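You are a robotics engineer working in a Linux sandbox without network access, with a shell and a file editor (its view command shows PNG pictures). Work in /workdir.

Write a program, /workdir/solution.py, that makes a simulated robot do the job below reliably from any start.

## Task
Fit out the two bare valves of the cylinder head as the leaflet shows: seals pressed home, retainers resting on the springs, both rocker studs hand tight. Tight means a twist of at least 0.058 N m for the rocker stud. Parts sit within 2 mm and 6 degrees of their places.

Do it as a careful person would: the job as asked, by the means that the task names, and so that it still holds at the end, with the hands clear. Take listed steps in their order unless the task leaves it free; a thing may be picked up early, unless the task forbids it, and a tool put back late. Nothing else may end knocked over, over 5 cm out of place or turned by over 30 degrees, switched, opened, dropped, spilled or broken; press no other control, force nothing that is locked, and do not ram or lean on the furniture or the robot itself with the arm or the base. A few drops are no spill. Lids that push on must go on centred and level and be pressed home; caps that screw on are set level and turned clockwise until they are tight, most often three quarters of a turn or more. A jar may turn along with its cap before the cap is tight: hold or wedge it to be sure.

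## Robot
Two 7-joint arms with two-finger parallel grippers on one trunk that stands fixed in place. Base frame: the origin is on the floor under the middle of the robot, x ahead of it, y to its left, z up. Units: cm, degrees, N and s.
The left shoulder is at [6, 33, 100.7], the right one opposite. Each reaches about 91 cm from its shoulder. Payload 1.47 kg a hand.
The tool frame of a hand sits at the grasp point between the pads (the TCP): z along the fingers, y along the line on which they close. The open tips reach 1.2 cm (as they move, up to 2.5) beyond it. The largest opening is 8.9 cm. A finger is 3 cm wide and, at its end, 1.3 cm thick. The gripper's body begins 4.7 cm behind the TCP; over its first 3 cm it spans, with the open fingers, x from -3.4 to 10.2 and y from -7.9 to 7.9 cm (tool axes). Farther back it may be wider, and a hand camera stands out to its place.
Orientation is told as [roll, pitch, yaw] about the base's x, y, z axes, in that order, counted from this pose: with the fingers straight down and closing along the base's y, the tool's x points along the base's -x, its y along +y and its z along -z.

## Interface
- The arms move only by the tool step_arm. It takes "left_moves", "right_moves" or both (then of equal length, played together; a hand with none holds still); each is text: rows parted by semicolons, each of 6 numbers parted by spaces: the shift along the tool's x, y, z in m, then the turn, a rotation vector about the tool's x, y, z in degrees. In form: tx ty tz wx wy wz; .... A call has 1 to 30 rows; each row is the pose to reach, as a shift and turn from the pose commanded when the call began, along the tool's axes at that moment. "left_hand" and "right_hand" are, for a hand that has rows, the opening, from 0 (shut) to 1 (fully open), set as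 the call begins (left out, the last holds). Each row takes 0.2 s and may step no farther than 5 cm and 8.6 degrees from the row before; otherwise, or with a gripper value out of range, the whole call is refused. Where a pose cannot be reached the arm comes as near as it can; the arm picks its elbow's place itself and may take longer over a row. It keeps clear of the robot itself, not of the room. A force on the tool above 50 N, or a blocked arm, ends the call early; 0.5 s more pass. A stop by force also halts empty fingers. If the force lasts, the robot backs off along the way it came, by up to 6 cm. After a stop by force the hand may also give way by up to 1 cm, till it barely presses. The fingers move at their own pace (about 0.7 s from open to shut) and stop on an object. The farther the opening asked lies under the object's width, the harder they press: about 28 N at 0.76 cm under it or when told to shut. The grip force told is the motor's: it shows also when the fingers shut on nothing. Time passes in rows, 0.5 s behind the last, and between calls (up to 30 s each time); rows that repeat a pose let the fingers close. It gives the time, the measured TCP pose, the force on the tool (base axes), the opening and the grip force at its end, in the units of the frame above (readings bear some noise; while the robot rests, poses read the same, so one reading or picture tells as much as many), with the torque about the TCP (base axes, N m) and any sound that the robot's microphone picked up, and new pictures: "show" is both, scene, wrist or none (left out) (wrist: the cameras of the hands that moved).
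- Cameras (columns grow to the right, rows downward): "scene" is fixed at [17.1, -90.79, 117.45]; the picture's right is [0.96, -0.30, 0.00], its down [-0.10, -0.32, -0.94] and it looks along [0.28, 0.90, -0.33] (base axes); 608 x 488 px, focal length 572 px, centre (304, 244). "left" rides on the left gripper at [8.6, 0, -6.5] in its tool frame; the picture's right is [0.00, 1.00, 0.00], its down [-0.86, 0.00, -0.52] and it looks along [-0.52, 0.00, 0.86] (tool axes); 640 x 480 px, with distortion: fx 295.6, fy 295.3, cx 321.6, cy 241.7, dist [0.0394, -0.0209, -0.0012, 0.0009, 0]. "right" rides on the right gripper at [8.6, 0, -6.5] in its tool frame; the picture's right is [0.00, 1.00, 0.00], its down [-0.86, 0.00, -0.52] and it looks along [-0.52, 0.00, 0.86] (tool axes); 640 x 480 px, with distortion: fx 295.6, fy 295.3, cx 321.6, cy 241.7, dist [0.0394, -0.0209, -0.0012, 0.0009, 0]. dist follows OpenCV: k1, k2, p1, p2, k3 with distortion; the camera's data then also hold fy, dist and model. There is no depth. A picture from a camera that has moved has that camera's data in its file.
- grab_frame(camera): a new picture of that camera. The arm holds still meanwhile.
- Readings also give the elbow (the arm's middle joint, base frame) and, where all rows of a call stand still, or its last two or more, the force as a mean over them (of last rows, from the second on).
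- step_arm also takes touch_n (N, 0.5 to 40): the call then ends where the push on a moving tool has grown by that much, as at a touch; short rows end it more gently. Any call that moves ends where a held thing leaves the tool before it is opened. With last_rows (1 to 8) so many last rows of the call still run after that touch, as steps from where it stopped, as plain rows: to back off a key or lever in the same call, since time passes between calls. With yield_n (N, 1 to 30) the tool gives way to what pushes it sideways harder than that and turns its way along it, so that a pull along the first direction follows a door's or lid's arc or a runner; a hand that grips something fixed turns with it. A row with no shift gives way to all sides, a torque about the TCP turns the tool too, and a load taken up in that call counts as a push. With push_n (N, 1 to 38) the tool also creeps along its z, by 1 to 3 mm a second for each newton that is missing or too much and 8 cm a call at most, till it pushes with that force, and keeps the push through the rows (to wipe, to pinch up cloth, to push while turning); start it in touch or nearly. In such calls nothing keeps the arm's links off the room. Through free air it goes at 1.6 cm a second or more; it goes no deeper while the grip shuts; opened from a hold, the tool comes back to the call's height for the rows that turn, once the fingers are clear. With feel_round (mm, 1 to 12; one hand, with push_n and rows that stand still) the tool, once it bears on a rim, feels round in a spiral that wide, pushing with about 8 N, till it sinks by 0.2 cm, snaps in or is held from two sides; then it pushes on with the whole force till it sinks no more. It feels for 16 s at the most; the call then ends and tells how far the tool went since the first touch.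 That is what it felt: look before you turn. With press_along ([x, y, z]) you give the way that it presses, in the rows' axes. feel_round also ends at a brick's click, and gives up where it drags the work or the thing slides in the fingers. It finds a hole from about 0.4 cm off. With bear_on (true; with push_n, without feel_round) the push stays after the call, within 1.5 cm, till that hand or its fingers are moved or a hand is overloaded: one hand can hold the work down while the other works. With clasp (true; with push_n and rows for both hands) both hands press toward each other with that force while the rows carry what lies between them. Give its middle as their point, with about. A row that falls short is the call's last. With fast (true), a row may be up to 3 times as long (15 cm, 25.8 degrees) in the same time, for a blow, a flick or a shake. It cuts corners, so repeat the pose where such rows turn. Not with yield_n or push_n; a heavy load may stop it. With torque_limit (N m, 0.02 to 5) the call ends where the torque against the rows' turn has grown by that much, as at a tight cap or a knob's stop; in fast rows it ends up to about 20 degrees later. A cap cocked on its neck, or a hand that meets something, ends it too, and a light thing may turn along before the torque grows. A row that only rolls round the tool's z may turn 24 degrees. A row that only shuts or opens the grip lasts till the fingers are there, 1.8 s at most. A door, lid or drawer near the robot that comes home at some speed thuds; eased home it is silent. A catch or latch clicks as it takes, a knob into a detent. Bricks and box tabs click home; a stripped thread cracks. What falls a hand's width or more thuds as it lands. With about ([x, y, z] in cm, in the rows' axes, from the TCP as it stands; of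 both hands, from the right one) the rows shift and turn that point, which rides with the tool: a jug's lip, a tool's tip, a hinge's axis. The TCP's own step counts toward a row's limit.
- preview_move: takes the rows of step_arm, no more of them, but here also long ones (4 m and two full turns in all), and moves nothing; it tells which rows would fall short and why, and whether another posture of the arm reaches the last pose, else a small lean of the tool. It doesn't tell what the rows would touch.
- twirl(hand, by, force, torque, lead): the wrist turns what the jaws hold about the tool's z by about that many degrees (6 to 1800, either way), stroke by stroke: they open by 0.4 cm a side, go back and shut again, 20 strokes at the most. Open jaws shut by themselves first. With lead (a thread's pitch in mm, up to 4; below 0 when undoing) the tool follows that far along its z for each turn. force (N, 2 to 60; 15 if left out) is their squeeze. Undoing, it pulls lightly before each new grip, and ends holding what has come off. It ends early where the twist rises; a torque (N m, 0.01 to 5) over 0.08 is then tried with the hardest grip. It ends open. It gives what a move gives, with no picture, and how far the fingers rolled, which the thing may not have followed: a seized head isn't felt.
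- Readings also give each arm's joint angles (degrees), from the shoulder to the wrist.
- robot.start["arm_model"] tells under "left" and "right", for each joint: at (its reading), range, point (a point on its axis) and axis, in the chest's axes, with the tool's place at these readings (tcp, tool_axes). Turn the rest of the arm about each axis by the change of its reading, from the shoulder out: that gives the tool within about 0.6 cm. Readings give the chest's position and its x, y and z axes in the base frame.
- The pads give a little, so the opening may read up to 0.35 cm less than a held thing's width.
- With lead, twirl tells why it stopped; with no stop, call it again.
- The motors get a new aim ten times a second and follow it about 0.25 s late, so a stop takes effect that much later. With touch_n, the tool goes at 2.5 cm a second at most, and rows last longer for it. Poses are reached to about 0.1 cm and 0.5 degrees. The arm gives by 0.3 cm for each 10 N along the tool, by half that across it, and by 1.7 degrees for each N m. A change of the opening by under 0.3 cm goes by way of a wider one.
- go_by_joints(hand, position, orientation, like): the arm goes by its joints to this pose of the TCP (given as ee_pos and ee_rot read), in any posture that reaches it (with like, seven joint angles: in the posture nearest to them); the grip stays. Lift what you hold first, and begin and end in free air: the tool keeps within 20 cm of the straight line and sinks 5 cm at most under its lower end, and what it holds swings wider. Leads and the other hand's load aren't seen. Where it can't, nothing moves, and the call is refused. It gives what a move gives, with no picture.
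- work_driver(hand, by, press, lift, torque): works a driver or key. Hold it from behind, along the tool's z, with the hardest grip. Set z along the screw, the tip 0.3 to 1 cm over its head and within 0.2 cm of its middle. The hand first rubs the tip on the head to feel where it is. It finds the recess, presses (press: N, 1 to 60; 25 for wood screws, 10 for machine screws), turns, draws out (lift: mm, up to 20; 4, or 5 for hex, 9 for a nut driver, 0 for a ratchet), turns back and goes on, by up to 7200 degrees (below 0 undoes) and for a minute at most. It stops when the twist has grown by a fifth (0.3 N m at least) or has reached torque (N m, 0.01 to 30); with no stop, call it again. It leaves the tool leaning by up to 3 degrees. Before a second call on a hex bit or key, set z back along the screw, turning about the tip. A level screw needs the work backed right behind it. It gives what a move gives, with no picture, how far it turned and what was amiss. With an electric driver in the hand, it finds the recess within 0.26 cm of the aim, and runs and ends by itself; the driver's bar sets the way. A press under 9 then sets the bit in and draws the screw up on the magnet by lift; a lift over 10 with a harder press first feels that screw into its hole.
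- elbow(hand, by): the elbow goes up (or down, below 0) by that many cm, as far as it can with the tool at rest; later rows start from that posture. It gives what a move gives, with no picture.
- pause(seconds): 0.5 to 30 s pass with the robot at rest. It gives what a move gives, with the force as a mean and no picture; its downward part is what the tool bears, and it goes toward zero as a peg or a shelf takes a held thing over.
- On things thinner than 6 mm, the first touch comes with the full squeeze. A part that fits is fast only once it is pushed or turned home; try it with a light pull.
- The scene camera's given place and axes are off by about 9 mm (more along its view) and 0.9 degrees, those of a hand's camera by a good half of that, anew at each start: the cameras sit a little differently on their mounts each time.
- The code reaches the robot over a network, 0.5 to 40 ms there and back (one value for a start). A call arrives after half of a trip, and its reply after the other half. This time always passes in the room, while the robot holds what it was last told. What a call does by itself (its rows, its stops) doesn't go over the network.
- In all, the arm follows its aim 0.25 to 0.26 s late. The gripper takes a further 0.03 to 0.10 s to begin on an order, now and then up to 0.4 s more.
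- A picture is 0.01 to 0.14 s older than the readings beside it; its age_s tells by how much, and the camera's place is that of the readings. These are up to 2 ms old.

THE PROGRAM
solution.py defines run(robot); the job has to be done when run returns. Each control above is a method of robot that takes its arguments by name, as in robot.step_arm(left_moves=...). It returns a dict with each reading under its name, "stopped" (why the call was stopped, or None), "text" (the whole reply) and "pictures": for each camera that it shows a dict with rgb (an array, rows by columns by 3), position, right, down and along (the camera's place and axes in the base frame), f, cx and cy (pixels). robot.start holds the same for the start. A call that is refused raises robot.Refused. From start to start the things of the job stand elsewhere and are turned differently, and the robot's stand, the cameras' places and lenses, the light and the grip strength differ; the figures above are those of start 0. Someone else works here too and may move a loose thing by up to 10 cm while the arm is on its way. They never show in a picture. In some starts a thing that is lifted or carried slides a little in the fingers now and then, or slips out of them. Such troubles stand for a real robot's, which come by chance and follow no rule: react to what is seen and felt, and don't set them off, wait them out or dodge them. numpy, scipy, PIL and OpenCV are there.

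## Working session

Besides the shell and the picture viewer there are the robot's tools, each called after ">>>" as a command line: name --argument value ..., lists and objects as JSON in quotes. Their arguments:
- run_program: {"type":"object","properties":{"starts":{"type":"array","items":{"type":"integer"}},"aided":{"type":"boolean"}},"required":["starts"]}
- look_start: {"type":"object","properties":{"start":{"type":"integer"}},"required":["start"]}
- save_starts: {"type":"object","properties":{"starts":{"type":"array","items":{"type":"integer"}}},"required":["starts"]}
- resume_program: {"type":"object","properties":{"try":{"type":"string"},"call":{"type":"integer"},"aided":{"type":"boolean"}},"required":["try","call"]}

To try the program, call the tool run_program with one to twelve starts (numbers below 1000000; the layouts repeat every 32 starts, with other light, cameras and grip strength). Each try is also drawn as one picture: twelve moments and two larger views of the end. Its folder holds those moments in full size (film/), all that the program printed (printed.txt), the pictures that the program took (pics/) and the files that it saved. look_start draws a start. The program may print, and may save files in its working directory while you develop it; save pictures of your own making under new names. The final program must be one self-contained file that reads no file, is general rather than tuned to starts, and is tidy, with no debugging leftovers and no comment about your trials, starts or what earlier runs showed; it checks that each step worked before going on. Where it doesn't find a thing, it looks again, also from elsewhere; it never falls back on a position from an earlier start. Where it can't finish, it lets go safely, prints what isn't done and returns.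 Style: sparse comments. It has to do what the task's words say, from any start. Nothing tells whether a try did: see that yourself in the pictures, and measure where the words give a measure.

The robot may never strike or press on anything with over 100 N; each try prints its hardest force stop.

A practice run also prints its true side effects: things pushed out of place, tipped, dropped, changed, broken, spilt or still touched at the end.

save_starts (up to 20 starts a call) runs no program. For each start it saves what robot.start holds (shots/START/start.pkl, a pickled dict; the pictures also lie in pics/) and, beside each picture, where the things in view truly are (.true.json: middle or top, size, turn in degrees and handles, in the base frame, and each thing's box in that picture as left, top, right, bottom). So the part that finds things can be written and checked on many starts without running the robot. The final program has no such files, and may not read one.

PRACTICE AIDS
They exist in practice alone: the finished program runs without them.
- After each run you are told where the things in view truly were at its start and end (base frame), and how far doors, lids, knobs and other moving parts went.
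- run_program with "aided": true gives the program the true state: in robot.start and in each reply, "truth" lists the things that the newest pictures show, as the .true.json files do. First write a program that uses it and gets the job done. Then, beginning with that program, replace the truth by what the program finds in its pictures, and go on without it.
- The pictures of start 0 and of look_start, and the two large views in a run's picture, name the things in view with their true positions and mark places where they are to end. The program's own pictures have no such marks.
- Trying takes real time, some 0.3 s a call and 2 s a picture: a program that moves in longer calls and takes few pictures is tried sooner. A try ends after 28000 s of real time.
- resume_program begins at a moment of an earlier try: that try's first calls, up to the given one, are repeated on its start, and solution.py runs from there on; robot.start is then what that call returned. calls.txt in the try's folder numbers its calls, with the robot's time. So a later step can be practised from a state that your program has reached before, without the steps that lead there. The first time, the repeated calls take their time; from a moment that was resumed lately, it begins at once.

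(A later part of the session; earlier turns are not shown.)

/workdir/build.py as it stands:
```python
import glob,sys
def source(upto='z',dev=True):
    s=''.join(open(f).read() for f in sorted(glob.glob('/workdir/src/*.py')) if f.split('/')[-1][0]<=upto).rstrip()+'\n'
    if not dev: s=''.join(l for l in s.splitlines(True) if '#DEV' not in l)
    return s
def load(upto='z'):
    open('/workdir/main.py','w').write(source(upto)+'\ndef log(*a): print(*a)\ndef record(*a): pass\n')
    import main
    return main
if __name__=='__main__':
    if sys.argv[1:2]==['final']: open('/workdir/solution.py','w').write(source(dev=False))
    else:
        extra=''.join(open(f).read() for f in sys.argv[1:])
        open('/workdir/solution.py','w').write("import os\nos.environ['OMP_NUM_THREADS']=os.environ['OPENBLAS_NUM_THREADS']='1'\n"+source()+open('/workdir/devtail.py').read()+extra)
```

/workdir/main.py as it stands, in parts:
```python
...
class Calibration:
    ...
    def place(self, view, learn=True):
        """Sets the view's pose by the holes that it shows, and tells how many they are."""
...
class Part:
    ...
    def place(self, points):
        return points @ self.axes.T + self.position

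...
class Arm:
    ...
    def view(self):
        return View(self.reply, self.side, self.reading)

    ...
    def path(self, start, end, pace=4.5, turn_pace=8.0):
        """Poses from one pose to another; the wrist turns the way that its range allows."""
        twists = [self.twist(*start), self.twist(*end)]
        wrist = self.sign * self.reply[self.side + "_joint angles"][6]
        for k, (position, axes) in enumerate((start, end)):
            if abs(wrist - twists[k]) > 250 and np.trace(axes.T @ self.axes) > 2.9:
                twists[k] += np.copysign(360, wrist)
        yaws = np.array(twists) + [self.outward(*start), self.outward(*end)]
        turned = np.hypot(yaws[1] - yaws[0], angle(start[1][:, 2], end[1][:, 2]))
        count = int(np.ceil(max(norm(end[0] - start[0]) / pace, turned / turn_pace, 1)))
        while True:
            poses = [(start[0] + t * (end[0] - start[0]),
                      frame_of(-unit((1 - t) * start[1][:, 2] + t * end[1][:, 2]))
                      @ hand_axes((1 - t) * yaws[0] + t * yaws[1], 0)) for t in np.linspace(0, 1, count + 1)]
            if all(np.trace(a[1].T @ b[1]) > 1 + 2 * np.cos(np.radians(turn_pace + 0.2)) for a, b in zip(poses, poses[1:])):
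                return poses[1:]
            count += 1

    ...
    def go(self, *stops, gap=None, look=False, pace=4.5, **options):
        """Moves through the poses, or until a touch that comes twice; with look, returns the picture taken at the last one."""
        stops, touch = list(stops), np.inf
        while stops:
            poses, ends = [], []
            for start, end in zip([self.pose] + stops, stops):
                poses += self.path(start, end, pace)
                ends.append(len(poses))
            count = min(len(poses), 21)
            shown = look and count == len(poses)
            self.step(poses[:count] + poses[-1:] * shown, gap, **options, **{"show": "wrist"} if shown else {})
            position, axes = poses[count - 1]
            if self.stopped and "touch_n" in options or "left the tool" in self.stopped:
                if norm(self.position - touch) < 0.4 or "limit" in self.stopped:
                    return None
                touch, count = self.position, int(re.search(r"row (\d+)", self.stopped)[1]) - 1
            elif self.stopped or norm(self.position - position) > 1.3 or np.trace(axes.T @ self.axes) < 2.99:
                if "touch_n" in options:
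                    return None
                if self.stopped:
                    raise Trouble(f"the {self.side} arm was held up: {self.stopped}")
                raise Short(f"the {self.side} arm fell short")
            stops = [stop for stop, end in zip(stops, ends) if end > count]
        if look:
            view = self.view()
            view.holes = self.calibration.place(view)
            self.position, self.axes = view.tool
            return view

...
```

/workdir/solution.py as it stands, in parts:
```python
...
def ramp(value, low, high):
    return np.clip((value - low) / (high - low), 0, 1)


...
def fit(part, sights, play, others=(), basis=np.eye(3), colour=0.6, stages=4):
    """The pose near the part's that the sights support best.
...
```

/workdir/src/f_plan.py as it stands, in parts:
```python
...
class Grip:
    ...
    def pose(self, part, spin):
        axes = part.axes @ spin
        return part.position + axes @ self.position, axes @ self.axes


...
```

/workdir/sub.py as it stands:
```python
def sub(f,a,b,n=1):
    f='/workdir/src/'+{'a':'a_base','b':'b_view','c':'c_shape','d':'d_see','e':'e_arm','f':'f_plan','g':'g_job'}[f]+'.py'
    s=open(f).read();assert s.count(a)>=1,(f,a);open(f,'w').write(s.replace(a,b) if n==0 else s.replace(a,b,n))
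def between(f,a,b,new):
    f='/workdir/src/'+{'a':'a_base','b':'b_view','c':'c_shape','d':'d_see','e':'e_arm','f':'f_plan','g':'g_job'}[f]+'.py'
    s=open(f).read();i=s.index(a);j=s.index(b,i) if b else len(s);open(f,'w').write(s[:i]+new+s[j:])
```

```bash
cd /workdir; cat src/g_job.py
```

```text
# ---------------------------------------------------------------- the job

LEFT, RIGHT = VALVES.values()
THREAD, LEAD = 1.1, 0.19
TIGHT, TWIST_MARGIN = 0.058, 0.045
# The parts in their places, in the leaflet's order; the studs as they stand before they are screwed in.
GOALS = [Part(shape, place) for shape, *place in [
    (SHIM, 0, LEFT, 0), (PLATE, STUD_X, (LEFT + RIGHT) / 2, BOSS_TOP),
    (SEAT, 0, LEFT, 0.15), (SEAT, 0, RIGHT, 0), (STUD, STUD_X, LEFT, 2.15), (STUD, STUD_X, RIGHT, 2.15),
    (SEAL, 0, LEFT, 1.05), (SEAL, 0, RIGHT, 1.05), (SPRING, 0, LEFT, 0.32), (SPRING, 0, RIGHT, 0.17),
    (RETAINER, 0, LEFT, 4.92), (RETAINER, 0, RIGHT, 4.77)]]
STEPS = [*product(["fit"], GOALS[:6]), *product(["screw in", "tighten"], GOALS[4:6]), *product(["fit"], GOALS[6:])]
# For each shape: the height at which it first meets something on its way down, how far above its place
# it may stop and still be past every rim for sure, and the score at which it counts as seen there.
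Entry = namedtuple("Entry", "height slack score")
ENTRY = {SHIM: Entry(STEM_TOP, 1.2, 0.7), PLATE: Entry(BOSS_TOP + 0.3, 0.3, 0.35), SEAT: Entry(STEM_TOP, 0.45, 0.85),
         STUD: Entry(2.5, -9, 0.22), SEAL: Entry(STEM_TOP, 2.0, 0.55), SPRING: Entry(STEM_TOP, 0.3, 0.42),
         RETAINER: Entry(5.4, 0.22, 0.53)}


def label(goal):
    side = "left" if goal.position[1] > LEFT - 1 else "right"
    return goal.shape.name if goal.shape in (SHIM, PLATE) else f"{side} {goal.shape.name}"


def wording(step):
    return f"{step[0]} the {label(step[1])}"


def hand_pose(held, axes, goal):
    """The hand's pose, near these axes, that brings the held part to the goal."""
    if held.shape.round:
        frame = frame_of(axes @ held.axes[:, 2])
        axes = frame @ frame_of(goal.axes[:, 2] @ frame) @ frame.T @ axes
    else:
        axes = goal.axes @ held.axes.T
    return goal.position - axes @ held.position, axes


def misplacement(part, goal):
    """How far the part is off sideways; for the plate, at the worse of its holes."""
    points = np.outer([0] if part.shape.round else [-2.37, 2.37], Y)
    return norm((part.place(points) - goal.place(points))[:, :2]).max()


class Job:
    def __init__(self, robot):
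        self.robot, self.calibration = robot, Calibration(np.zeros(4), [])
        self.arms = [Arm(robot, side, self.calibration) for side in SIDES]
        self.active, self.loose, self.fitted, self.done = None, [], {}, set()
        self.surveys, self.fresh, self.unsure, self.missed = [], False, True, []

    @property
    def todo(self):
        return [step for step in STEPS if step not in self.done]

    def others(self, part=None):
        return [other for other in [*self.loose, *self.fitted.values()] if other is not part]

    def use(self, arm):
        """Gets the other arm out of this one's way, and this one into a good posture."""
        if self.active is not arm or arm.wound:
            self.park()
            self.active = arm
            arm.note(arm.reply)
        arm.ease()

    def travel(self, arm, pose, **options):
        for _ in range(2):
            self.use(arm)
            view = arm.go(*arm.over(arm.pose, pose, self.others(), arm.held), **options)
            if arm.held or not arm.wound:
                break
        return view

    def park(self):
        if arm := self.active:
            try:
                arm.go(*arm.over(arm.pose, arm.parked(), self.others(), arm.held))
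            except Short:
                arm.shift(Z * max(16 - arm.position[2], 0.1), touch_n=8)
            if arm.wound or norm(arm.position - arm.parked()[0]) > 8:
                arm.unwind()
            arm.ease()
        self.active = None

    # ------------------------------------------------------------ looking

    def locate(self):
        """Finds the head in the first pictures, or else from high above the bench."""
        for tilt in (None, 35, 50, 20):
            for arm in self.arms if tilt else ():
                arm.go((np.array([45, 20 * arm.sign, 115]), hand_axes(-20 * arm.sign, tilt - 20)), look=True)
            views = [arm.view() for arm in self.arms]
            found = sorted(((find_head(view), view) for view in views), key=lambda pair: -pair[0][0])
            if found[0][0][0] > 4:
                calibration = Calibration(found[0][0][1:], views)
                if max([calibration.place(view) for _, view in found]) > 4:
                    break
        else:
            raise Trouble("the cylinder head was not found")
        self.calibration, self.active = calibration, self.arms[0]
        for arm in self.arms:
            arm.calibration = calibration
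            arm.note(arm.reply)

    def survey(self):
        """Looks over the bench with both hands and finds the loose parts; each survey looks from new places."""
        offset = np.array([(0, 0, 0), (-2, 4, -2), (2, -5, 1), (0, 2, 3)][len(self.surveys) % 4])
        views = []
        for arm in sorted(self.arms, key=lambda arm: (arm is self.active) != bool(self.surveys)):
            s = arm.sign
            poses = [arm.eye_at(offset + (x, y * s, z), yaw * s, tilt) for x, y, z, yaw, tilt in [
                (-20, -6, 15, 90, 12), (-20, 15, 15, 90, 12), (-6, 9, 21, 130, 35), (-6, 5, 21, 230, 35),
                (-23, 12, 15, -90, 12), (-23, 33, 15, -90, 12)]]
            for pose in poses[::-1] if arm.twist(*arm.pose) * s > 0 else poses:
                try:
                    views.append(self.travel(arm, pose, gap=8.9, look=True))
                except Trouble as trouble:
                    print(trouble)
        for view in views:
            self.calibration.place(view, learn=False)
        self.surveys.append(views)
        self.loose, self.fresh, self.unsure = [], True, False
        self.find_parts([Sight(view) for view in views])
        log('survey', [v.holes for v in views], np.round(self.calibration.state[:3], 2), ' '.join('%s%.2f' % (p.shape.name[-4:], p.score) for p in self.loose))  #DEV
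        record_survey(views, self)  #DEV

    def find_parts(self, sights):
        """Finds the parts that are not fitted: on the table and the rack, else at their places or on the deck."""
        self.recheck(sights)
        table, doubtful = Search(sights), {}
        for shape in (SHIM, SEAL, SEAT, PLATE, SPRING, STUD, RETAINER):
            found = table.find(shape, self.missing(shape), self.others())
            self.loose += [part for part in found if self.trust(part) > 1.3 * shape.sure][:self.missing(shape)]
            doubtful[shape] = [part for part in found if part not in self.loose]
        for goal in [goal for verb, goal in self.todo if verb == "fit" and goal not in self.fitted][:2]:
            if self.missing(goal.shape):
                self.take_stock(goal, sights)
        for shape, found in doubtful.items():
            if self.missing(shape) and len(self.surveys) > 1:
                # What the first pictures showed on the deck as well is no fallen part.
                first = [Sight(view) for view in self.surveys[0]]
                found += [part for part in Search(sights, deck=True).find(shape, self.missing(shape), self.others())
                          if fit(part, first, [0] * 6, stages=0).edge_score < 0.45 * part.edge_score]
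            self.loose += sorted(found, key=self.trust, reverse=True)[:self.missing(shape)]

    def trust(self, part):
        """The part's score, less for each time that it was not found there at close range."""
        return part.score * 0.8 ** sum(other.shape is part.shape and norm(other.middle - part.middle) < 2 for other in self.missed)

    def missing(self, shape):
        return sum(goal.shape is shape for goal in GOALS) - sum(part.shape is shape for part in self.others())

    def feel_height(self):
        """Touches the table at a free spot, as the pictures leave its height a millimetre unsure."""
        arm, spot = self.active, np.r_[Planner(self.arms, self.loose, self.active).front_spots()[0], TABLE]
        self.travel(arm, (spot + 9 * Z, hand_axes(arm.outward(spot, DOWN) + 90 * arm.sign, 0)), gap=0)
        arm.go((spot + (tip_reach(0) + 0.8) * Z, arm.axes), touch_n=2)
        arm.shift(-1.5 * Z, touch_n=2, pace=0.1)
        log('felt', bool(arm.stopped), round(arm.reading[0][2] - tip_reach(0) - TABLE, 2), round(self.calibration.state[2], 2))  #DEV
        if arm.stopped and abs(arm.position[2] - tip_reach(0) - TABLE) < 0.6:
            self.calibration.felt_height(arm.reading[0][2] - tip_reach(0) - TABLE)
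        arm.shift(7 * Z)

    def sharpen(self, part, view):
        """The loose part as a close view shows it; the parts round it must be where they were, too."""
        sight, others, shape = Sight(view), self.others(part), part.shape
        for other in self.loose if not self.fresh else ():
            if other is not part and sight.shows(other.place(other.shape.faces) + 0.3 * Z, self.others(other)).mean() > 0.9:
                if fit(other, [sight], (0.2, 0.2, 0.05, 1, 1, 1), self.others(other), stages=2).score < 0.35 * other.shape.sure:
                    raise Lost(f"a {other.shape.name} is not where it was")
        if not sight.model(part, others):
            return part
        tilt = 5 if shape.height < 1 else 3 if 3 < part.lean < 177 else 0.3
        spin = 3 if shape is PLATE or 45 < part.lean < 135 else 0
        seen = likeliest(fit(part, [sight], (play, play, 0.03, tilt, tilt, spin), others) for play in (0.15, 0.45))
        record('pick', view, part, others, seen)  #DEV
        if seen.score < 0.6 * shape.sure and seen.edge_score < 0.3 or norm(seen.middle - part.middle) > 0.6 + self.fresh:
            self.missed += [part] * self.fresh
            raise Lost(f"the {shape.name} is not where it was")
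        return settled(seen)

    def look_at_load(self, arm, pose, doubt=False):
        """Moves to the pose and sees how the part sits in the fingers: as it was taken, or after a slide."""
        view = arm.go(pose, look=True)
        sights, others, load = [Sight(view)], self.others(), arm.taken.moved(*arm.pose)
        shape = load.shape
        seen = fit(load, sights, (0.12, 0.04, 0.05, 0.4, 2 if shape.height < 1 else 0.6, 0.3), others, arm.axes)
        play = (0.12, 0.05, 0.2, 0.4, 0.6, 0) if shape is STUD and not doubt else (0.25, 0.05, 0.2, 1, 5, 1)
        slid = likeliest(fit(Part(shape, load.position - drop * Z, load.axes), sights, play, others, arm.axes)
                         for drop in (0, 0.45, 0.9))
        record('held', view, load, others, seen)  #DEV
        if slid.score > seen.score + (0.02 if doubt else 0.06):
            log('SLID %.2f' % slid.score, np.round(slid.middle - load.middle, 2), round(slid.lean))  #DEV
            # One picture tells little about distance, so a shift along the line of sight alone is not believed.
            ray, shift = unit(slid.middle - view.eye), slid.middle - load.middle
            limit = 1.5 * norm(np.cross(shift, ray))
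            seen = Part(shape, slid.position - (shift @ ray - np.clip(shift @ ray, -limit, limit)) * ray, slid.axes)
        arm.held = seen.within(*arm.pose)
        return seen.score

    def inspect(self, goal, sights):
        """The part at this place as the sights show it, if there is one, and whether it sits right."""
        shape = goal.shape
        others = [part for part in self.others() if part.shape is not shape or misplacement(part, goal) > 1]
        if shape is PLATE:
            seen = likeliest(fit(goal, sights, (play, play, 0.02, 0.5, 0.5, 10 * play), others) for play in (0.15, 0.45))
        else:
            seen = fit(goal, sights, (0.05, 0.05, 0.1, 1.5, 1.5, 0), others)
        if shape not in (PLATE, STUD):
            high = likeliest(fit(Part(shape, goal.position + lift * Z), sights, (0.1, 0.1, 0.2, 6, 6, 0), others)
                             for lift in np.arange(0.35, ENTRY[shape].height - goal.position[2] + 0.4, 0.6))
            seen = high if high.score > seen.score + 0.06 else seen
        record('placed', sights[0].view, goal, others, seen)  #DEV
        if seen.score < ENTRY[shape].score:
            return None, False
        aside, above = 0.27 if shape is PLATE else 0.2, 0.05 if shape is SEAL else 0.25
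        return seen, misplacement(seen, goal) < aside and seen.position[2] < goal.position[2] + above and seen.lean < 6

    def take_stock(self, goal, sights, placed=False):
        """Notes the part at this place as fitted or as loose; tells whether there is one.

        A seal just let go counts only if it has snapped, a stud only in a plate that sits right.
        """
        seen, right = self.inspect(goal, sights)
        sure = placed and "snap" in self.active.heard
        if sure or right and not (placed and goal.shape is SEAL) and (goal.shape is not STUD or GOALS[1] in self.fitted):
            self.fitted[goal] = Part(goal.shape, goal.position)
        elif seen:
            self.loose.append(seen)
        return bool(seen or sure)

    def recheck(self, sights):
        """Reopens the steps whose parts lie open to knocks and have left their places."""
        def absent(*goals):
            return not any(self.inspect(goal, sights)[0] for goal in goals)

        studs = [goal for goal in GOALS[4:6] if goal in self.fitted and ("screw in", goal) not in self.done]
        gone = [goal for goal in studs if absent(self.fitted[goal])]
        for y in (LEFT, RIGHT):
            stack = [goal for goal in GOALS if not norm(goal.position[:2] - [0, y])]
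            for k, goal in enumerate(stack):
                if goal.shape is not SEAL and [g for g in stack[k:] if g in self.fitted] == [goal] and absent(*stack[k:k + 2]):
                    gone.append(goal)
        if GOALS[1] in self.fitted and GOALS[5] not in self.fitted and not self.inspect(GOALS[1], sights)[1]:
            gone += [GOALS[1], *studs]
        for goal in set(gone):
            log('REOPEN', label(goal))  #DEV
            del self.fitted[goal]
            self.done.discard(("fit", goal))

    # ------------------------------------------------------------ handling

    def plan(self, parts, targets=()):
        """The first of the parts that can be carried toward a target, or else aside, and its carry."""
        for part in parts:
            planner = Planner(self.arms, self.others(part), self.active)
            for _ in range(8):
                carry = planner.rescue(part) if targets is None else planner.route(part, targets)
                if not carry:
                    break
                log('plan', describe(carry))  #DEV
                if self.in_reach(part, carry):
                    return part, carry
        return None

    def in_reach(self, part, carry):
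        """Asks the robot about the carry, and bars the pose that it cannot reach."""
        arm, grip = carry.arm, carry.grip
        self.use(arm)
        pick, place = grip.pose(carry.part, carry.pick.spin), grip.pose(carry.target.part, carry.place.spin)
        before, after, above = [(pose[0] + way[-1], pose[1]) for pose, way in (
< truncated lines 274-324 >
...position + (target.drop + 2) * Z, axes))
        doubt = target.kind == UNKNOWN
        if not doubt:
            doubt = self.look_at_load(arm, (position + 2 * Z, axes)) < 0.8 * rest.shape.sure
            position, axes = hand_pose(arm.held, axes, rest)
        heights = (target.drop + 0.9, target.drop - 0.4) if target.drop > 1 else (1, -1.2)
        arm.go(*[(position + height * Z, axes) for height in heights], touch_n=2)
        self.loose.append(Part(rest.shape, np.r_[arm.load.position[:2], rest.position[2]], rest.axes))
        self.unsure |= doubt or arm.load.position[2] > rest.position[2] + target.drop + 0.2
        log('put down', np.round(arm.load.position - rest.position, 2), truth_near(arm.load, rest))  #DEV
        self.release(arm, place.gap)
        arm.shift(RISE * Z, touch_n=8)

    def insert(self, arm, goal, place):
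        """Lines the held part up with its place by sight, then lowers it by touch; if need be, again from another side."""
        hover = Part(goal.shape, np.r_[goal.position[:2], ENTRY[goal.shape].height + 1.1])
        for attempt in range(3):
            position, axes = hand_pose(arm.held, arm.grip.pose(goal, place.spin)[1], hover)
            self.travel(arm, (position + Z, axes))
            for _ in range(3):
                self.look_at_load(arm, hand_pose(arm.held, axes, hover), attempt > 0)
                if norm(arm.load.position[:2] - goal.position[:2]) < 0.25 and arm.load.lean < 3:
                    break
            arm.settle(*hand_pose(arm.held, axes, Part(goal.shape, hover.position - 0.6 * Z)))
            if self.lower(arm, goal):
                return place
            arm.barred.append(arm.pose)
            arm.shift((hover.position - arm.load.position) * Z, touch_n=10)
            if arm.stopped:
                return place
            place = Planner([arm], self.others(), arm).access(goal, arm.grip, arm, goal.shape.drop) or place
        raise Trouble(f"the {label(goal)} does not go in")

    def lower(self, arm, goal):
        """Brings the held part down past every rim, feeling round where it rests on one."""
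        def miss():
            log('  low', np.round(arm.load.position - goal.position, 2), arm.stopped[-90:-45], arm.heard, arm.reply[arm.side + '_force'], truth_near(arm.load, goal))  #DEV
            return arm.load.position - goal.position

        def press(force, aim=0.0):
            arm.shift(-miss() * [aim, aim, 1] - 0.6 * Z, touch_n=force, pace=1.5)

        shape, slack, arm.heard = goal.shape, ENTRY[goal.shape].slack, ""
        press(3, 0.6)
        if shape is PLATE:
            for _ in range(6):
                if norm(miss()[:2]) < 0.09:
                    break
                arm.shift(0.3 * Z - 0.6 * miss() * [1, 1, 0])
                press(2)
            return miss()[2] < slack
        for _ in range(3):
            before = miss()[2]
            if before < slack:
                break
            arm.step([arm.pose] * 2, push_n=6, feel_round=3, press_along=list(-Z @ arm.axes))
            if miss()[2] > before - 0.15:
                break
        if shape is SEAL and miss()[2] < slack and "snap" not in arm.heard:
            arm.step([arm.pose] * 7, push_n=20, press_along=list(-Z @ arm.axes))
        if shape is STUD:
            return "two sides" in arm.stopped and miss()[2] < 0.9 and norm(miss()[:2]) < 0.5
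        return miss()[2] < max(slack, 0.3)

    def fish_out(self, part):
        """Drags a part out from under the head's overhang, with the fingers laid between the table and the head's face."""
        (x, y, z), gap = part.middle, np.ptp(part.place(part.shape.faces)[:, 1]) + 1.1
        for tilt, arm in product((30, 34, 38, 45), self.arms) if x > -11.7 and z < TABLE + 2 and gap < 8.5 else ():
            axes = hand_axes(180, tilt)
            points, back = np.r_[finger_points(gap), BODY] @ axes.T, -axes[:, 2]
            ends = [x + 0.3, y, TABLE + 0.1] - points[points[:, 2].argmin()] * [1, 0, 1] - np.outer(np.arange(0, 6, 0.1), X)
            end = ends[(clearance(ends[:, None] + points).min(1) > 0).argmax()]
            start, drag = end - 0.8 * X, min(x + 12.4, 3) * X
            way = along(np.array([end, end - drag, end - drag + RISE * back]))
            if clearance(way[:, None] + points, self.others(part)).min() < -0.1 or arm.effort(way, axes).max() > 1.5:
                continue
            self.travel(arm, (start + RISE * back, axes), gap=gap, look=True)
            arm.go((start + 0.7 * back, axes), touch_n=3)
            arm.go((start - 0.4 * Z, axes), touch_n=2, pace=0.2)
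            log('fish down', np.round(arm.position - end, 2), bool(arm.stopped), tilt, arm.side)  #DEV
            arm.shift(min(ends[0, 0] - start[0], 2.2) * X + 0.03 * Z, touch_n=3, pace=0.2)
            log('fish in', np.round(arm.position - end, 2), bool(arm.stopped), arm.reply[arm.side + '_force'])  #DEV
            arm.step([arm.pose], gap=0)
            log('fish grip', arm.gap, arm.reply[arm.side + '_force'])  #DEV
            arm.shift(0.12 * Z - drag, touch_n=5, pace=0.5)
            log('fish out', np.round(arm.position - end, 2), arm.gap, arm.stopped[:60], truth_near(part))  #DEV
            arm.step([arm.pose], gap=gap)
            arm.shift(RISE * back, touch_n=8)
            self.unsure = True
            return True
        return False

    def fit_in(self, goal):
        """Does one carry toward the goal, or out of the wanted part's way; tells whether the part is in its place now."""
        if goal in self.fitted:
            return True
        shape = goal.shape
        parts = sorted((part for part in self.loose if part.shape is shape),
                       key=lambda part: (misplacement(part, goal) > 1, part.lean > 35))
        if not parts:
            raise Lost(f"no {shape.name} is in sight")
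        standing = [part for part in self.loose if shape is PLATE and part.shape is STUD and part.middle[2] > 4]
        choice = self.plan(standing) or self.plan(parts, [Target(goal, shape.drop, 0, FINAL)])
        if (not choice or choice[1].grip.cost > 6) and shape.height > 1.3 and any(self.fish_out(part) for part in parts):
            return False
        near = sorted((part for part in self.loose if part not in parts), key=lambda part: norm(part.middle - parts[0].middle))
        near = [part for part in near if norm(part.middle - parts[0].middle) < 7]
        if not (choice := choice or self.plan(parts, None) or self.plan(near)):
            raise Lost(f"there is no way to take the {shape.name}")
        part, carry = choice
        arm = carry.arm
        self.pick(part, carry)
        if carry.target.kind != FINAL:
            self.put_down(arm, carry.target, carry.place)
            return False
        self.release(arm, self.insert(arm, goal, carry.place).gap)
        view = arm.go((np.r_[arm.position[:2], max(arm.position[2] + 5, 11)], arm.axes), look=True)
        if not self.take_stock(goal, [Sight(view)], placed=True):
            raise Lost(f"the {label(goal)} is not in its place")
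        return goal in self.fitted

    def clear(self):
        """After a mishap: lifts the hand, and sets what it still holds down on the table."""
        arm = self.active
        if not arm:
            return
        if not arm.held and arm.gap > 0.3:
            arm.step([arm.pose], gap=arm.gap + 0.5)
        arm.shift(Z * np.clip(12 - arm.position[2], 0.1, 7), touch_n=8)
        if arm.held:
            planner = Planner([arm], self.others(), arm)
            for rest in planner.rests(arm.held.shape):
                if place := planner.access(rest.part, arm.grip, arm, 0.6):
                    return self.put_down(arm, rest, place)
            arm.shift(Z * (TABLE - arm.position[2]), touch_n=3)
            self.release(arm, arm.gap + 1)
            arm.shift(RISE * Z)

    # ------------------------------------------------------------ screwing

    def stroke(self, stud, grips, yaws, gap, sink=0.0):
        """The arm and the grip that can turn the stud farthest at a time, with the first yaw and the span."""
        ways = []
        spins = np.array([about(Z, yaw) for yaw in yaws])
        for grip in grips:
            positions, axes = grip.pose(stud, spins)
            roomy = hand_room(positions - sink * Z, axes, gap, self.others(stud)).min(1) > 0.03
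            for arm in self.arms:
                free = roomy & (arm.effort(positions + Z, axes) < 1.3) & (np.abs(arm.twist(positions, axes)) < 120)
                for start, end in np.flatnonzero(np.diff(np.r_[0, free, 0])).reshape(-1, 2):
                    if (span := min(yaws[start] - yaws[end - 1], 165)) > 25:
                        ways.append((np.log(span) - grip.tilt / 70 + 0.03 * (arm is self.active),
                                     arm, grip, (yaws[start] + yaws[end - 1] + span) / 2, span))
        if not ways:
            raise Trouble(f"the {label(stud)} cannot be turned")
        log('stroke', [(w[1].side, w[2].tilt, int(w[3]), int(w[4])) for w in [max(ways, key=lambda way: way[0])]])  #DEV
        return max(ways, key=lambda way: way[0])[1:]

    def turn_stud(self, arm, stud, degrees, lead=0.0, **options):
        """Turns the hand clockwise about the stud, following the thread's lead."""
        (position, axes), centre = arm.pose, stud.position
        steps = np.linspace(0, degrees, 1 + int(np.ceil(abs(degrees) / (20 if options.get("fast") else 8.3))))[1:]
        arm.step([(centre + about(Z, -a) @ (position - centre) - lead * a / 360 * Z, about(Z, -a) @ axes) for a in steps], **options)
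        if arm.stopped:
            raise Trouble(f"the hand was held up at the {label(stud)}: {arm.stopped}")

    def take_hold(self, arm, stud, pose, width):
        arm.go(pose, touch_n=4)
        if norm(arm.position - pose[0]) > 0.5:
            raise Trouble(f"the fingers met something at the {label(stud)}")
        arm.step([arm.pose], gap=0)
        if abs(arm.gap - width) > 0.35:
            raise Trouble(f"the fingers missed the {label(stud)}")

    def screw_in(self, goal):
        """Runs the stud down by its shank, on which the fingers slip once it is seated."""
        stud, down = self.fitted[goal], Part(STUD, goal.position - THREAD * Z)
        left = stud.position[2] - down.position[2]
        grips = [proper_grip(STUD, STUD.holds[0], tilt, 0.9, 0) for tilt in TILTS[:9]]
        arm, grip, first, span = self.stroke(stud, grips, np.arange(360, 0, -5), 2.2, left)
        position, axes = grip.pose(stud, about(Z, first))
        self.travel(arm, (position + 3.5 * Z, axes), gap=1.9)
        for turned in np.arange(0, left / LEAD * 360 + 160, span):
            self.take_hold(arm, stud, (position - min(LEAD * turned / 360, left) * Z, axes), grip.width)
            self.turn_stud(arm, stud, span, LEAD)
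            arm.step([arm.pose], gap=1.9)
            self.turn_stud(arm, stud, -span, fast=True)
        seen, right = self.inspect(down, [Sight(arm.shift(5 * Z, look=True))])
        if not seen:
            raise Lost(f"the {label(goal)} is not screwed in")
        log('screwed', truth_near(seen, down))  #DEV
        stud.position[2] = down.position[2] if right else min(seen.position[2], goal.position[2])
        return right

    def twist_on(self, arm, stud):
        """The torque with which the stud resists the hand, in N m."""
        lever = turn(Z * self.calibration.state[3]) @ (arm.position - stud.position) / 100
        return arm.reply[arm.side + "_torque"][2] + np.cross(lever, arm.reply[arm.side + "_force"])[2]

    def tighten(self, goal):
        """Turns the stud by its hexagon until it holds the twist. Only the fingers' corners fit in beside the plate's riser."""
        stud = self.fitted[goal]
        grips = [proper_grip(STUD, STUD.holds[2], tilt, 0.28 - tilt / 43, -1.15) for tilt in range(0, 22, 3)]
        arm, grip, first, span = self.stroke(stud, grips, np.arange(194, 146, -2) + 18 * (stud.position[1] < LEFT - 1), 2.1)
        position, axes = grip.pose(stud, about(Z, first))
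        self.travel(arm, (position + 5 * Z, axes), gap=2.6, look=True)
        arm.go((position + 1.3 * Z, axes), touch_n=3)
        for back in (0, 0.05, 0.1, 0.15):
            arm.settle(position + 0.9 * Z - back * X, axes)
            arm.go((position - 0.7 * Z - back * X, axes), touch_n=3, pace=0.2)
            log('hex off', np.round(arm.position - position, 2), bool(arm.stopped), arm.reply[arm.side + '_force'])  #DEV
            if arm.position[2] < position[2]:
                break
        self.take_hold(arm, stud, (arm.position + 0.08 * Z, arm.axes), grip.width)
        twists = [TIGHT]
        for _ in range(round(span / 4.6)):
            self.turn_stud(arm, stud, 4.6)
            twists.append(self.twist_on(arm, stud))
            log('  hex %.3f' % twists[-1], arm.gap, arm.heard, arm.reply[arm.side + '_force'], [t['yaw'] for t in arm.reply.get('truth', []) if 'stud' in t['name'] and abs(t['centre'][1] - self.calibration.state[1] - stud.position[1]) < 1])  #DEV
            if tight := np.mean(twists[-2:]) > TIGHT + TWIST_MARGIN:
                break
        arm.step([arm.pose], gap=2.4)
        arm.shift(6 * Z, touch_n=6)
        if tight:
            print(f"the {label(goal)} holds a twist of {max(twists):.2f} N m")
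        else:
            self.done.remove(("screw in", goal))
        return tight

    # ------------------------------------------------------------ the order of things

    def work(self):
        """Takes the first step that is open, again and again; after a mishap it looks over the bench anew."""
        actions, patience = {"fit": self.fit_in, "screw in": self.screw_in, "tighten": self.tighten}, dict.fromkeys(STEPS, 18)
        while steps := [step for step in self.todo if patience[step] > 0 or step[0] != "tighten"]:
            if DEV.get('skip') and patience[steps[0]] < DEV['skip']: log('SKIP', label(steps[0][1])); self.done.add(steps[0]); self.fitted.setdefault(steps[0][1], Part(steps[0][1].shape, steps[0][1].position)); continue  #DEV
            if patience[step := steps[0]] <= 0:
                break
            checkpoint(self)  #DEV
            patience[step] -= 1
            try:
                if self.unsure:
                    self.clear()
                    self.survey()
                elif actions[step[0]](step[1]):
                    print("done:", wording(step))
                    self.done.add(step)
                    for arm in self.arms:
                        arm.barred = []
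            except Trouble as trouble:
                print(trouble)
                self.unsure = True


def run(robot):
    job = Job(robot)
    try:
        job.locate()
        job.survey()
        job.feel_height()
        job.work()
    except Trouble as trouble:
        print(trouble)
    try:
        job.clear()
        job.park()
    except Trouble as trouble:
        print(trouble)
    if job.todo:
        print("not done:", ", ".join(map(wording, job.todo)))
```

```bash
cd /workdir; sed -n 120,150p src/b_view.py; grep -n "holes" devtail.py; awk 'length>125 && !/#DEV/ {print FILENAME": "FNR": "length}' src/*.py
```

```text
        position, axes = position + state[16:19], turn(state[19:]) @ axes
        offset, lens = self.mount(view.side, state)
        view.tool, view.eye, view.axes = (position, axes), position + axes @ offset, axes @ lens

    def place(self, view, learn=True):
        """Sets the view's pose by the holes that it shows, and tells how many they are."""
        def predict(state):
            self.pose(view, state)
            return view.project(HOLES[:, :3])

        prior = np.r_[self.state, np.zeros(6)]
        spread = np.diag(np.r_[np.zeros(16), self.JITTER ** 2])
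        spread[:16, :16] = self.spread
        state, pairs = prior, []
        for _ in range(4 if len(view.spots) else 0):
            slopes = np.stack([predict(state + d) - predict(state - d) for d in np.eye(22) * 1e-4], -1) / 2e-4
            misses = view.spots[:, :2] - predict(state)[:, None] - (slopes @ (prior - state))[:, None]
            sizes = view.spots[:, 2] / view.spot_size(HOLES[:, :3], HOLES[:, 3])[:, None]
            pairs, change, after = self.associate(misses, np.abs(np.log(sizes)) < 0.4, slopes, spread)
            state = prior + change
        if len(pairs) < (3 if np.trace(self.spread) > 0.5 else 2):
            state = prior
        elif learn and len(pairs) > 3:
            self.state, self.spread = state[:16], after[:16, :16]
        self.pose(view, state)
        return len(pairs)

    @staticmethod
    def associate(misses, allowed, slopes, spread):
        """The largest set of hole and spot pairs that agree, grown from each likely first pair."""
        def distances(change, spread):
38:    log(tag,seen.shape.name,'h%d s%.2f'%(view.holes,seen.score),'d',np.round(seen.middle-prior.middle,2),'at',np.round(seen.position,2),'l%.1f'%seen.lean,*(['ERR',np.round(t[3]-t[0],2),'l%d'%t[1]] if t else []))
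src/c_shape.py: 85: 129
src/d_see.py: 102: 127
src/d_see.py: 215: 137
src/e_arm.py: 19: 126
src/e_arm.py: 61: 130
src/e_arm.py: 113: 127
src/f_plan.py: 234: 128
src/g_job.py: 150: 131
src/g_job.py: 171: 128
src/g_job.py: 244: 127
src/g_job.py: 429: 127
src/g_job.py: 486: 133
src/g_job.py: 524: 128
src/g_job.py: 557: 126
```

```bash
cd /workdir; cat > /tmp/e1.py <<'E'
from sub import *
sub('e',"view.holes = self.calibration.place(view)","self.calibration.place(view)")
sub('b',"        self.pose(view, state)\n        return len(pairs)","        self.pose(view, state)\n        view.holes = len(pairs)  #DEV\n        return len(pairs)")
sub('e',"for k, (position, axes) in enumerate((start, end)):","for k, (_, axes) in enumerate((start, end)):")
E
python3 /tmp/e1.py 2>&1 || PYTHONPATH=. python3 /tmp/e1.py; for p in "c_shape 85" "d_see 102" "d_see 215" "e_arm 19" "e_arm 61" "e_arm 113" "f_plan 234"; do set -- $p; sed -n "$2p" src/$1.py; done; grep -n "holes" src/*.py
```

```text
        self.holds = [(height, 2 * outer, low, high) for height in holds for _, outer, low, high in tubes if low < height < high]
        colour = sample(self.colours[shape.colour][level], pixels[:, len(normals):]) @ tones / 255 if len(tones) else 0 * edges
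        return [fit(part, sights, np.multiply(play, 0.6), others) for part, play in sorted(tries, key=lambda tried: -tried[0].score)[:3]]
        for now, then, point, axis in [*zip(reply[side + "_joint angles"], model["at"], model["point"], model["axis"])][::-1]:
        return np.where(out, np.inf, ramp(stretch, 61, 64) ** 2 + ramp(-stretch, -30, -19) ** 2 + 2 * ramp(-bend, -0.35, 0.3) ** 2
        """Moves through the poses, or until a touch that comes twice; with look, returns the picture taken at the last one."""
                for spot in (*self.front_spots(), self.side_spots()[0]) for heading in range(0, 360, 45) for lean, drop in ways]
src/a_base.py:25:# Drilled holes that serve as landmarks: x, y, z, radius.
src/b_view.py:78:        seen, holes = [], []
src/b_view.py:83:            holes += [hole[:2]] * fits.sum()
src/b_view.py:85:            origins = np.array(seen) - np.array(holes) @ turn(Z * yaw)[:2, :2].T
src/b_view.py:125:        """Sets the view's pose by the holes that it shows, and tells how many they are."""
src/b_view.py:145:        view.holes = len(pairs)  #DEV
src/c_shape.py:116:    """The guide plate; its origin lies under the middle of its two holes, its prongs point along x.
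src/d_see.py:131:            tries = mean + random.standard_normal((160, 6)) @ np.linalg.cholesky(spread + 1e-5 * np.eye(6)).T
src/g_job.py:41:    """How far the part is off sideways; for the plate, at the worse of its holes."""
src/g_job.py:126:        log('survey', [v.holes for v in views], np.round(self.calibration.state[:3], 2), ' '.join('%s%.2f' % (p.shape.name[-4:], p.score) for p in self.loose))  #DEV
```

```bash
cd /workdir; cat > e1.py <<'E'
from sub import *
sub('c',"        self.holds = [(height, 2 * outer, low, high) for height in holds for _, outer, low, high in tubes if low < height < high]",
"        self.holds = [(height, 2 * outer, low, high) for height in holds\n                      for _, outer, low, high in tubes if low < height < high]")
sub('d',"        return [fit(part, sights, np.multiply(play, 0.6), others) for part, play in sorted(tries, key=lambda tried: -tried[0].score)[:3]]",
"        tries = sorted(tries, key=lambda tried: -tried[0].score)[:3]\n        return [fit(part, sights, np.multiply(play, 0.6), others) for part, play in tries]")
sub('e',"""ramp(-stretch, -30, -19) ** 2 + 2 * ramp(-bend, -0.35, 0.3) ** 2
                        + ramp(inward, 0.82, 0.97) ** 2 + 0.5""","""ramp(-stretch, -30, -19) ** 2
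                        + 2 * ramp(-bend, -0.35, 0.3) ** 2 + ramp(inward, 0.82, 0.97) ** 2
                        + 0.5""")
E
python3 e1.py; rm e1.py; python3 build.py final; python3 -c "import ast;ast.parse(open('solution.py').read())"; python3 -m pyflakes solution.py 2>&1 | head; wc solution.py; head -30 solution.py
```

```text
python3.13: No module named pyflakes
 1843 12452 97213 solution.py
"""Fits the valve gear to the two bare valves of the cylinder head, as the leaflet shows.

All places are in the head's frame, in cm: the origin lies on the deck, on the line of the
valves and at mid length; x points away from the robot, y to its left, z up.
"""
import re
from collections import namedtuple
from contextlib import suppress
from functools import cache, reduce
from itertools import product

import cv2
import numpy as np
from scipy.ndimage import map_coordinates
from scipy.spatial.transform import Rotation

X, Y, Z = np.eye(3)
DOWN = np.diag([-1.0, 1.0, -1.0])
SIDES = ("left", "right")

TABLE, RACK_TOP, RACK_X = -11.2, -9.6, -17.0
VALVES = {"left": 7.955, "right": 3.215}
FITTED = np.array([-19.12, -14.38, -7.955, -3.215, 14.38, 19.12])
STEM_TOP, GUIDE_TOP, STUD_X, BOSS_TOP = 5.2, 1.8, 4.6, 2.2
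# Drilled holes that serve as landmarks: x, y, z, radius.
HOLES = np.array(
    [(-8.165, s * y, -3.5, 0.63) for y in (5.795, 16.49, 23.48) for s in (-1, 1)]
    + [(x, s * 10.985, 1.06, 0.29) for x in (-5.075, 8.92) for s in (-1, 1)]
    + [(-2.59, k * 11.165, 0, 0.63) for k in range(-2, 3)]
    + [(6.595, k * 11.17, 0, 0.62) for k in range(-1, 2)]
```

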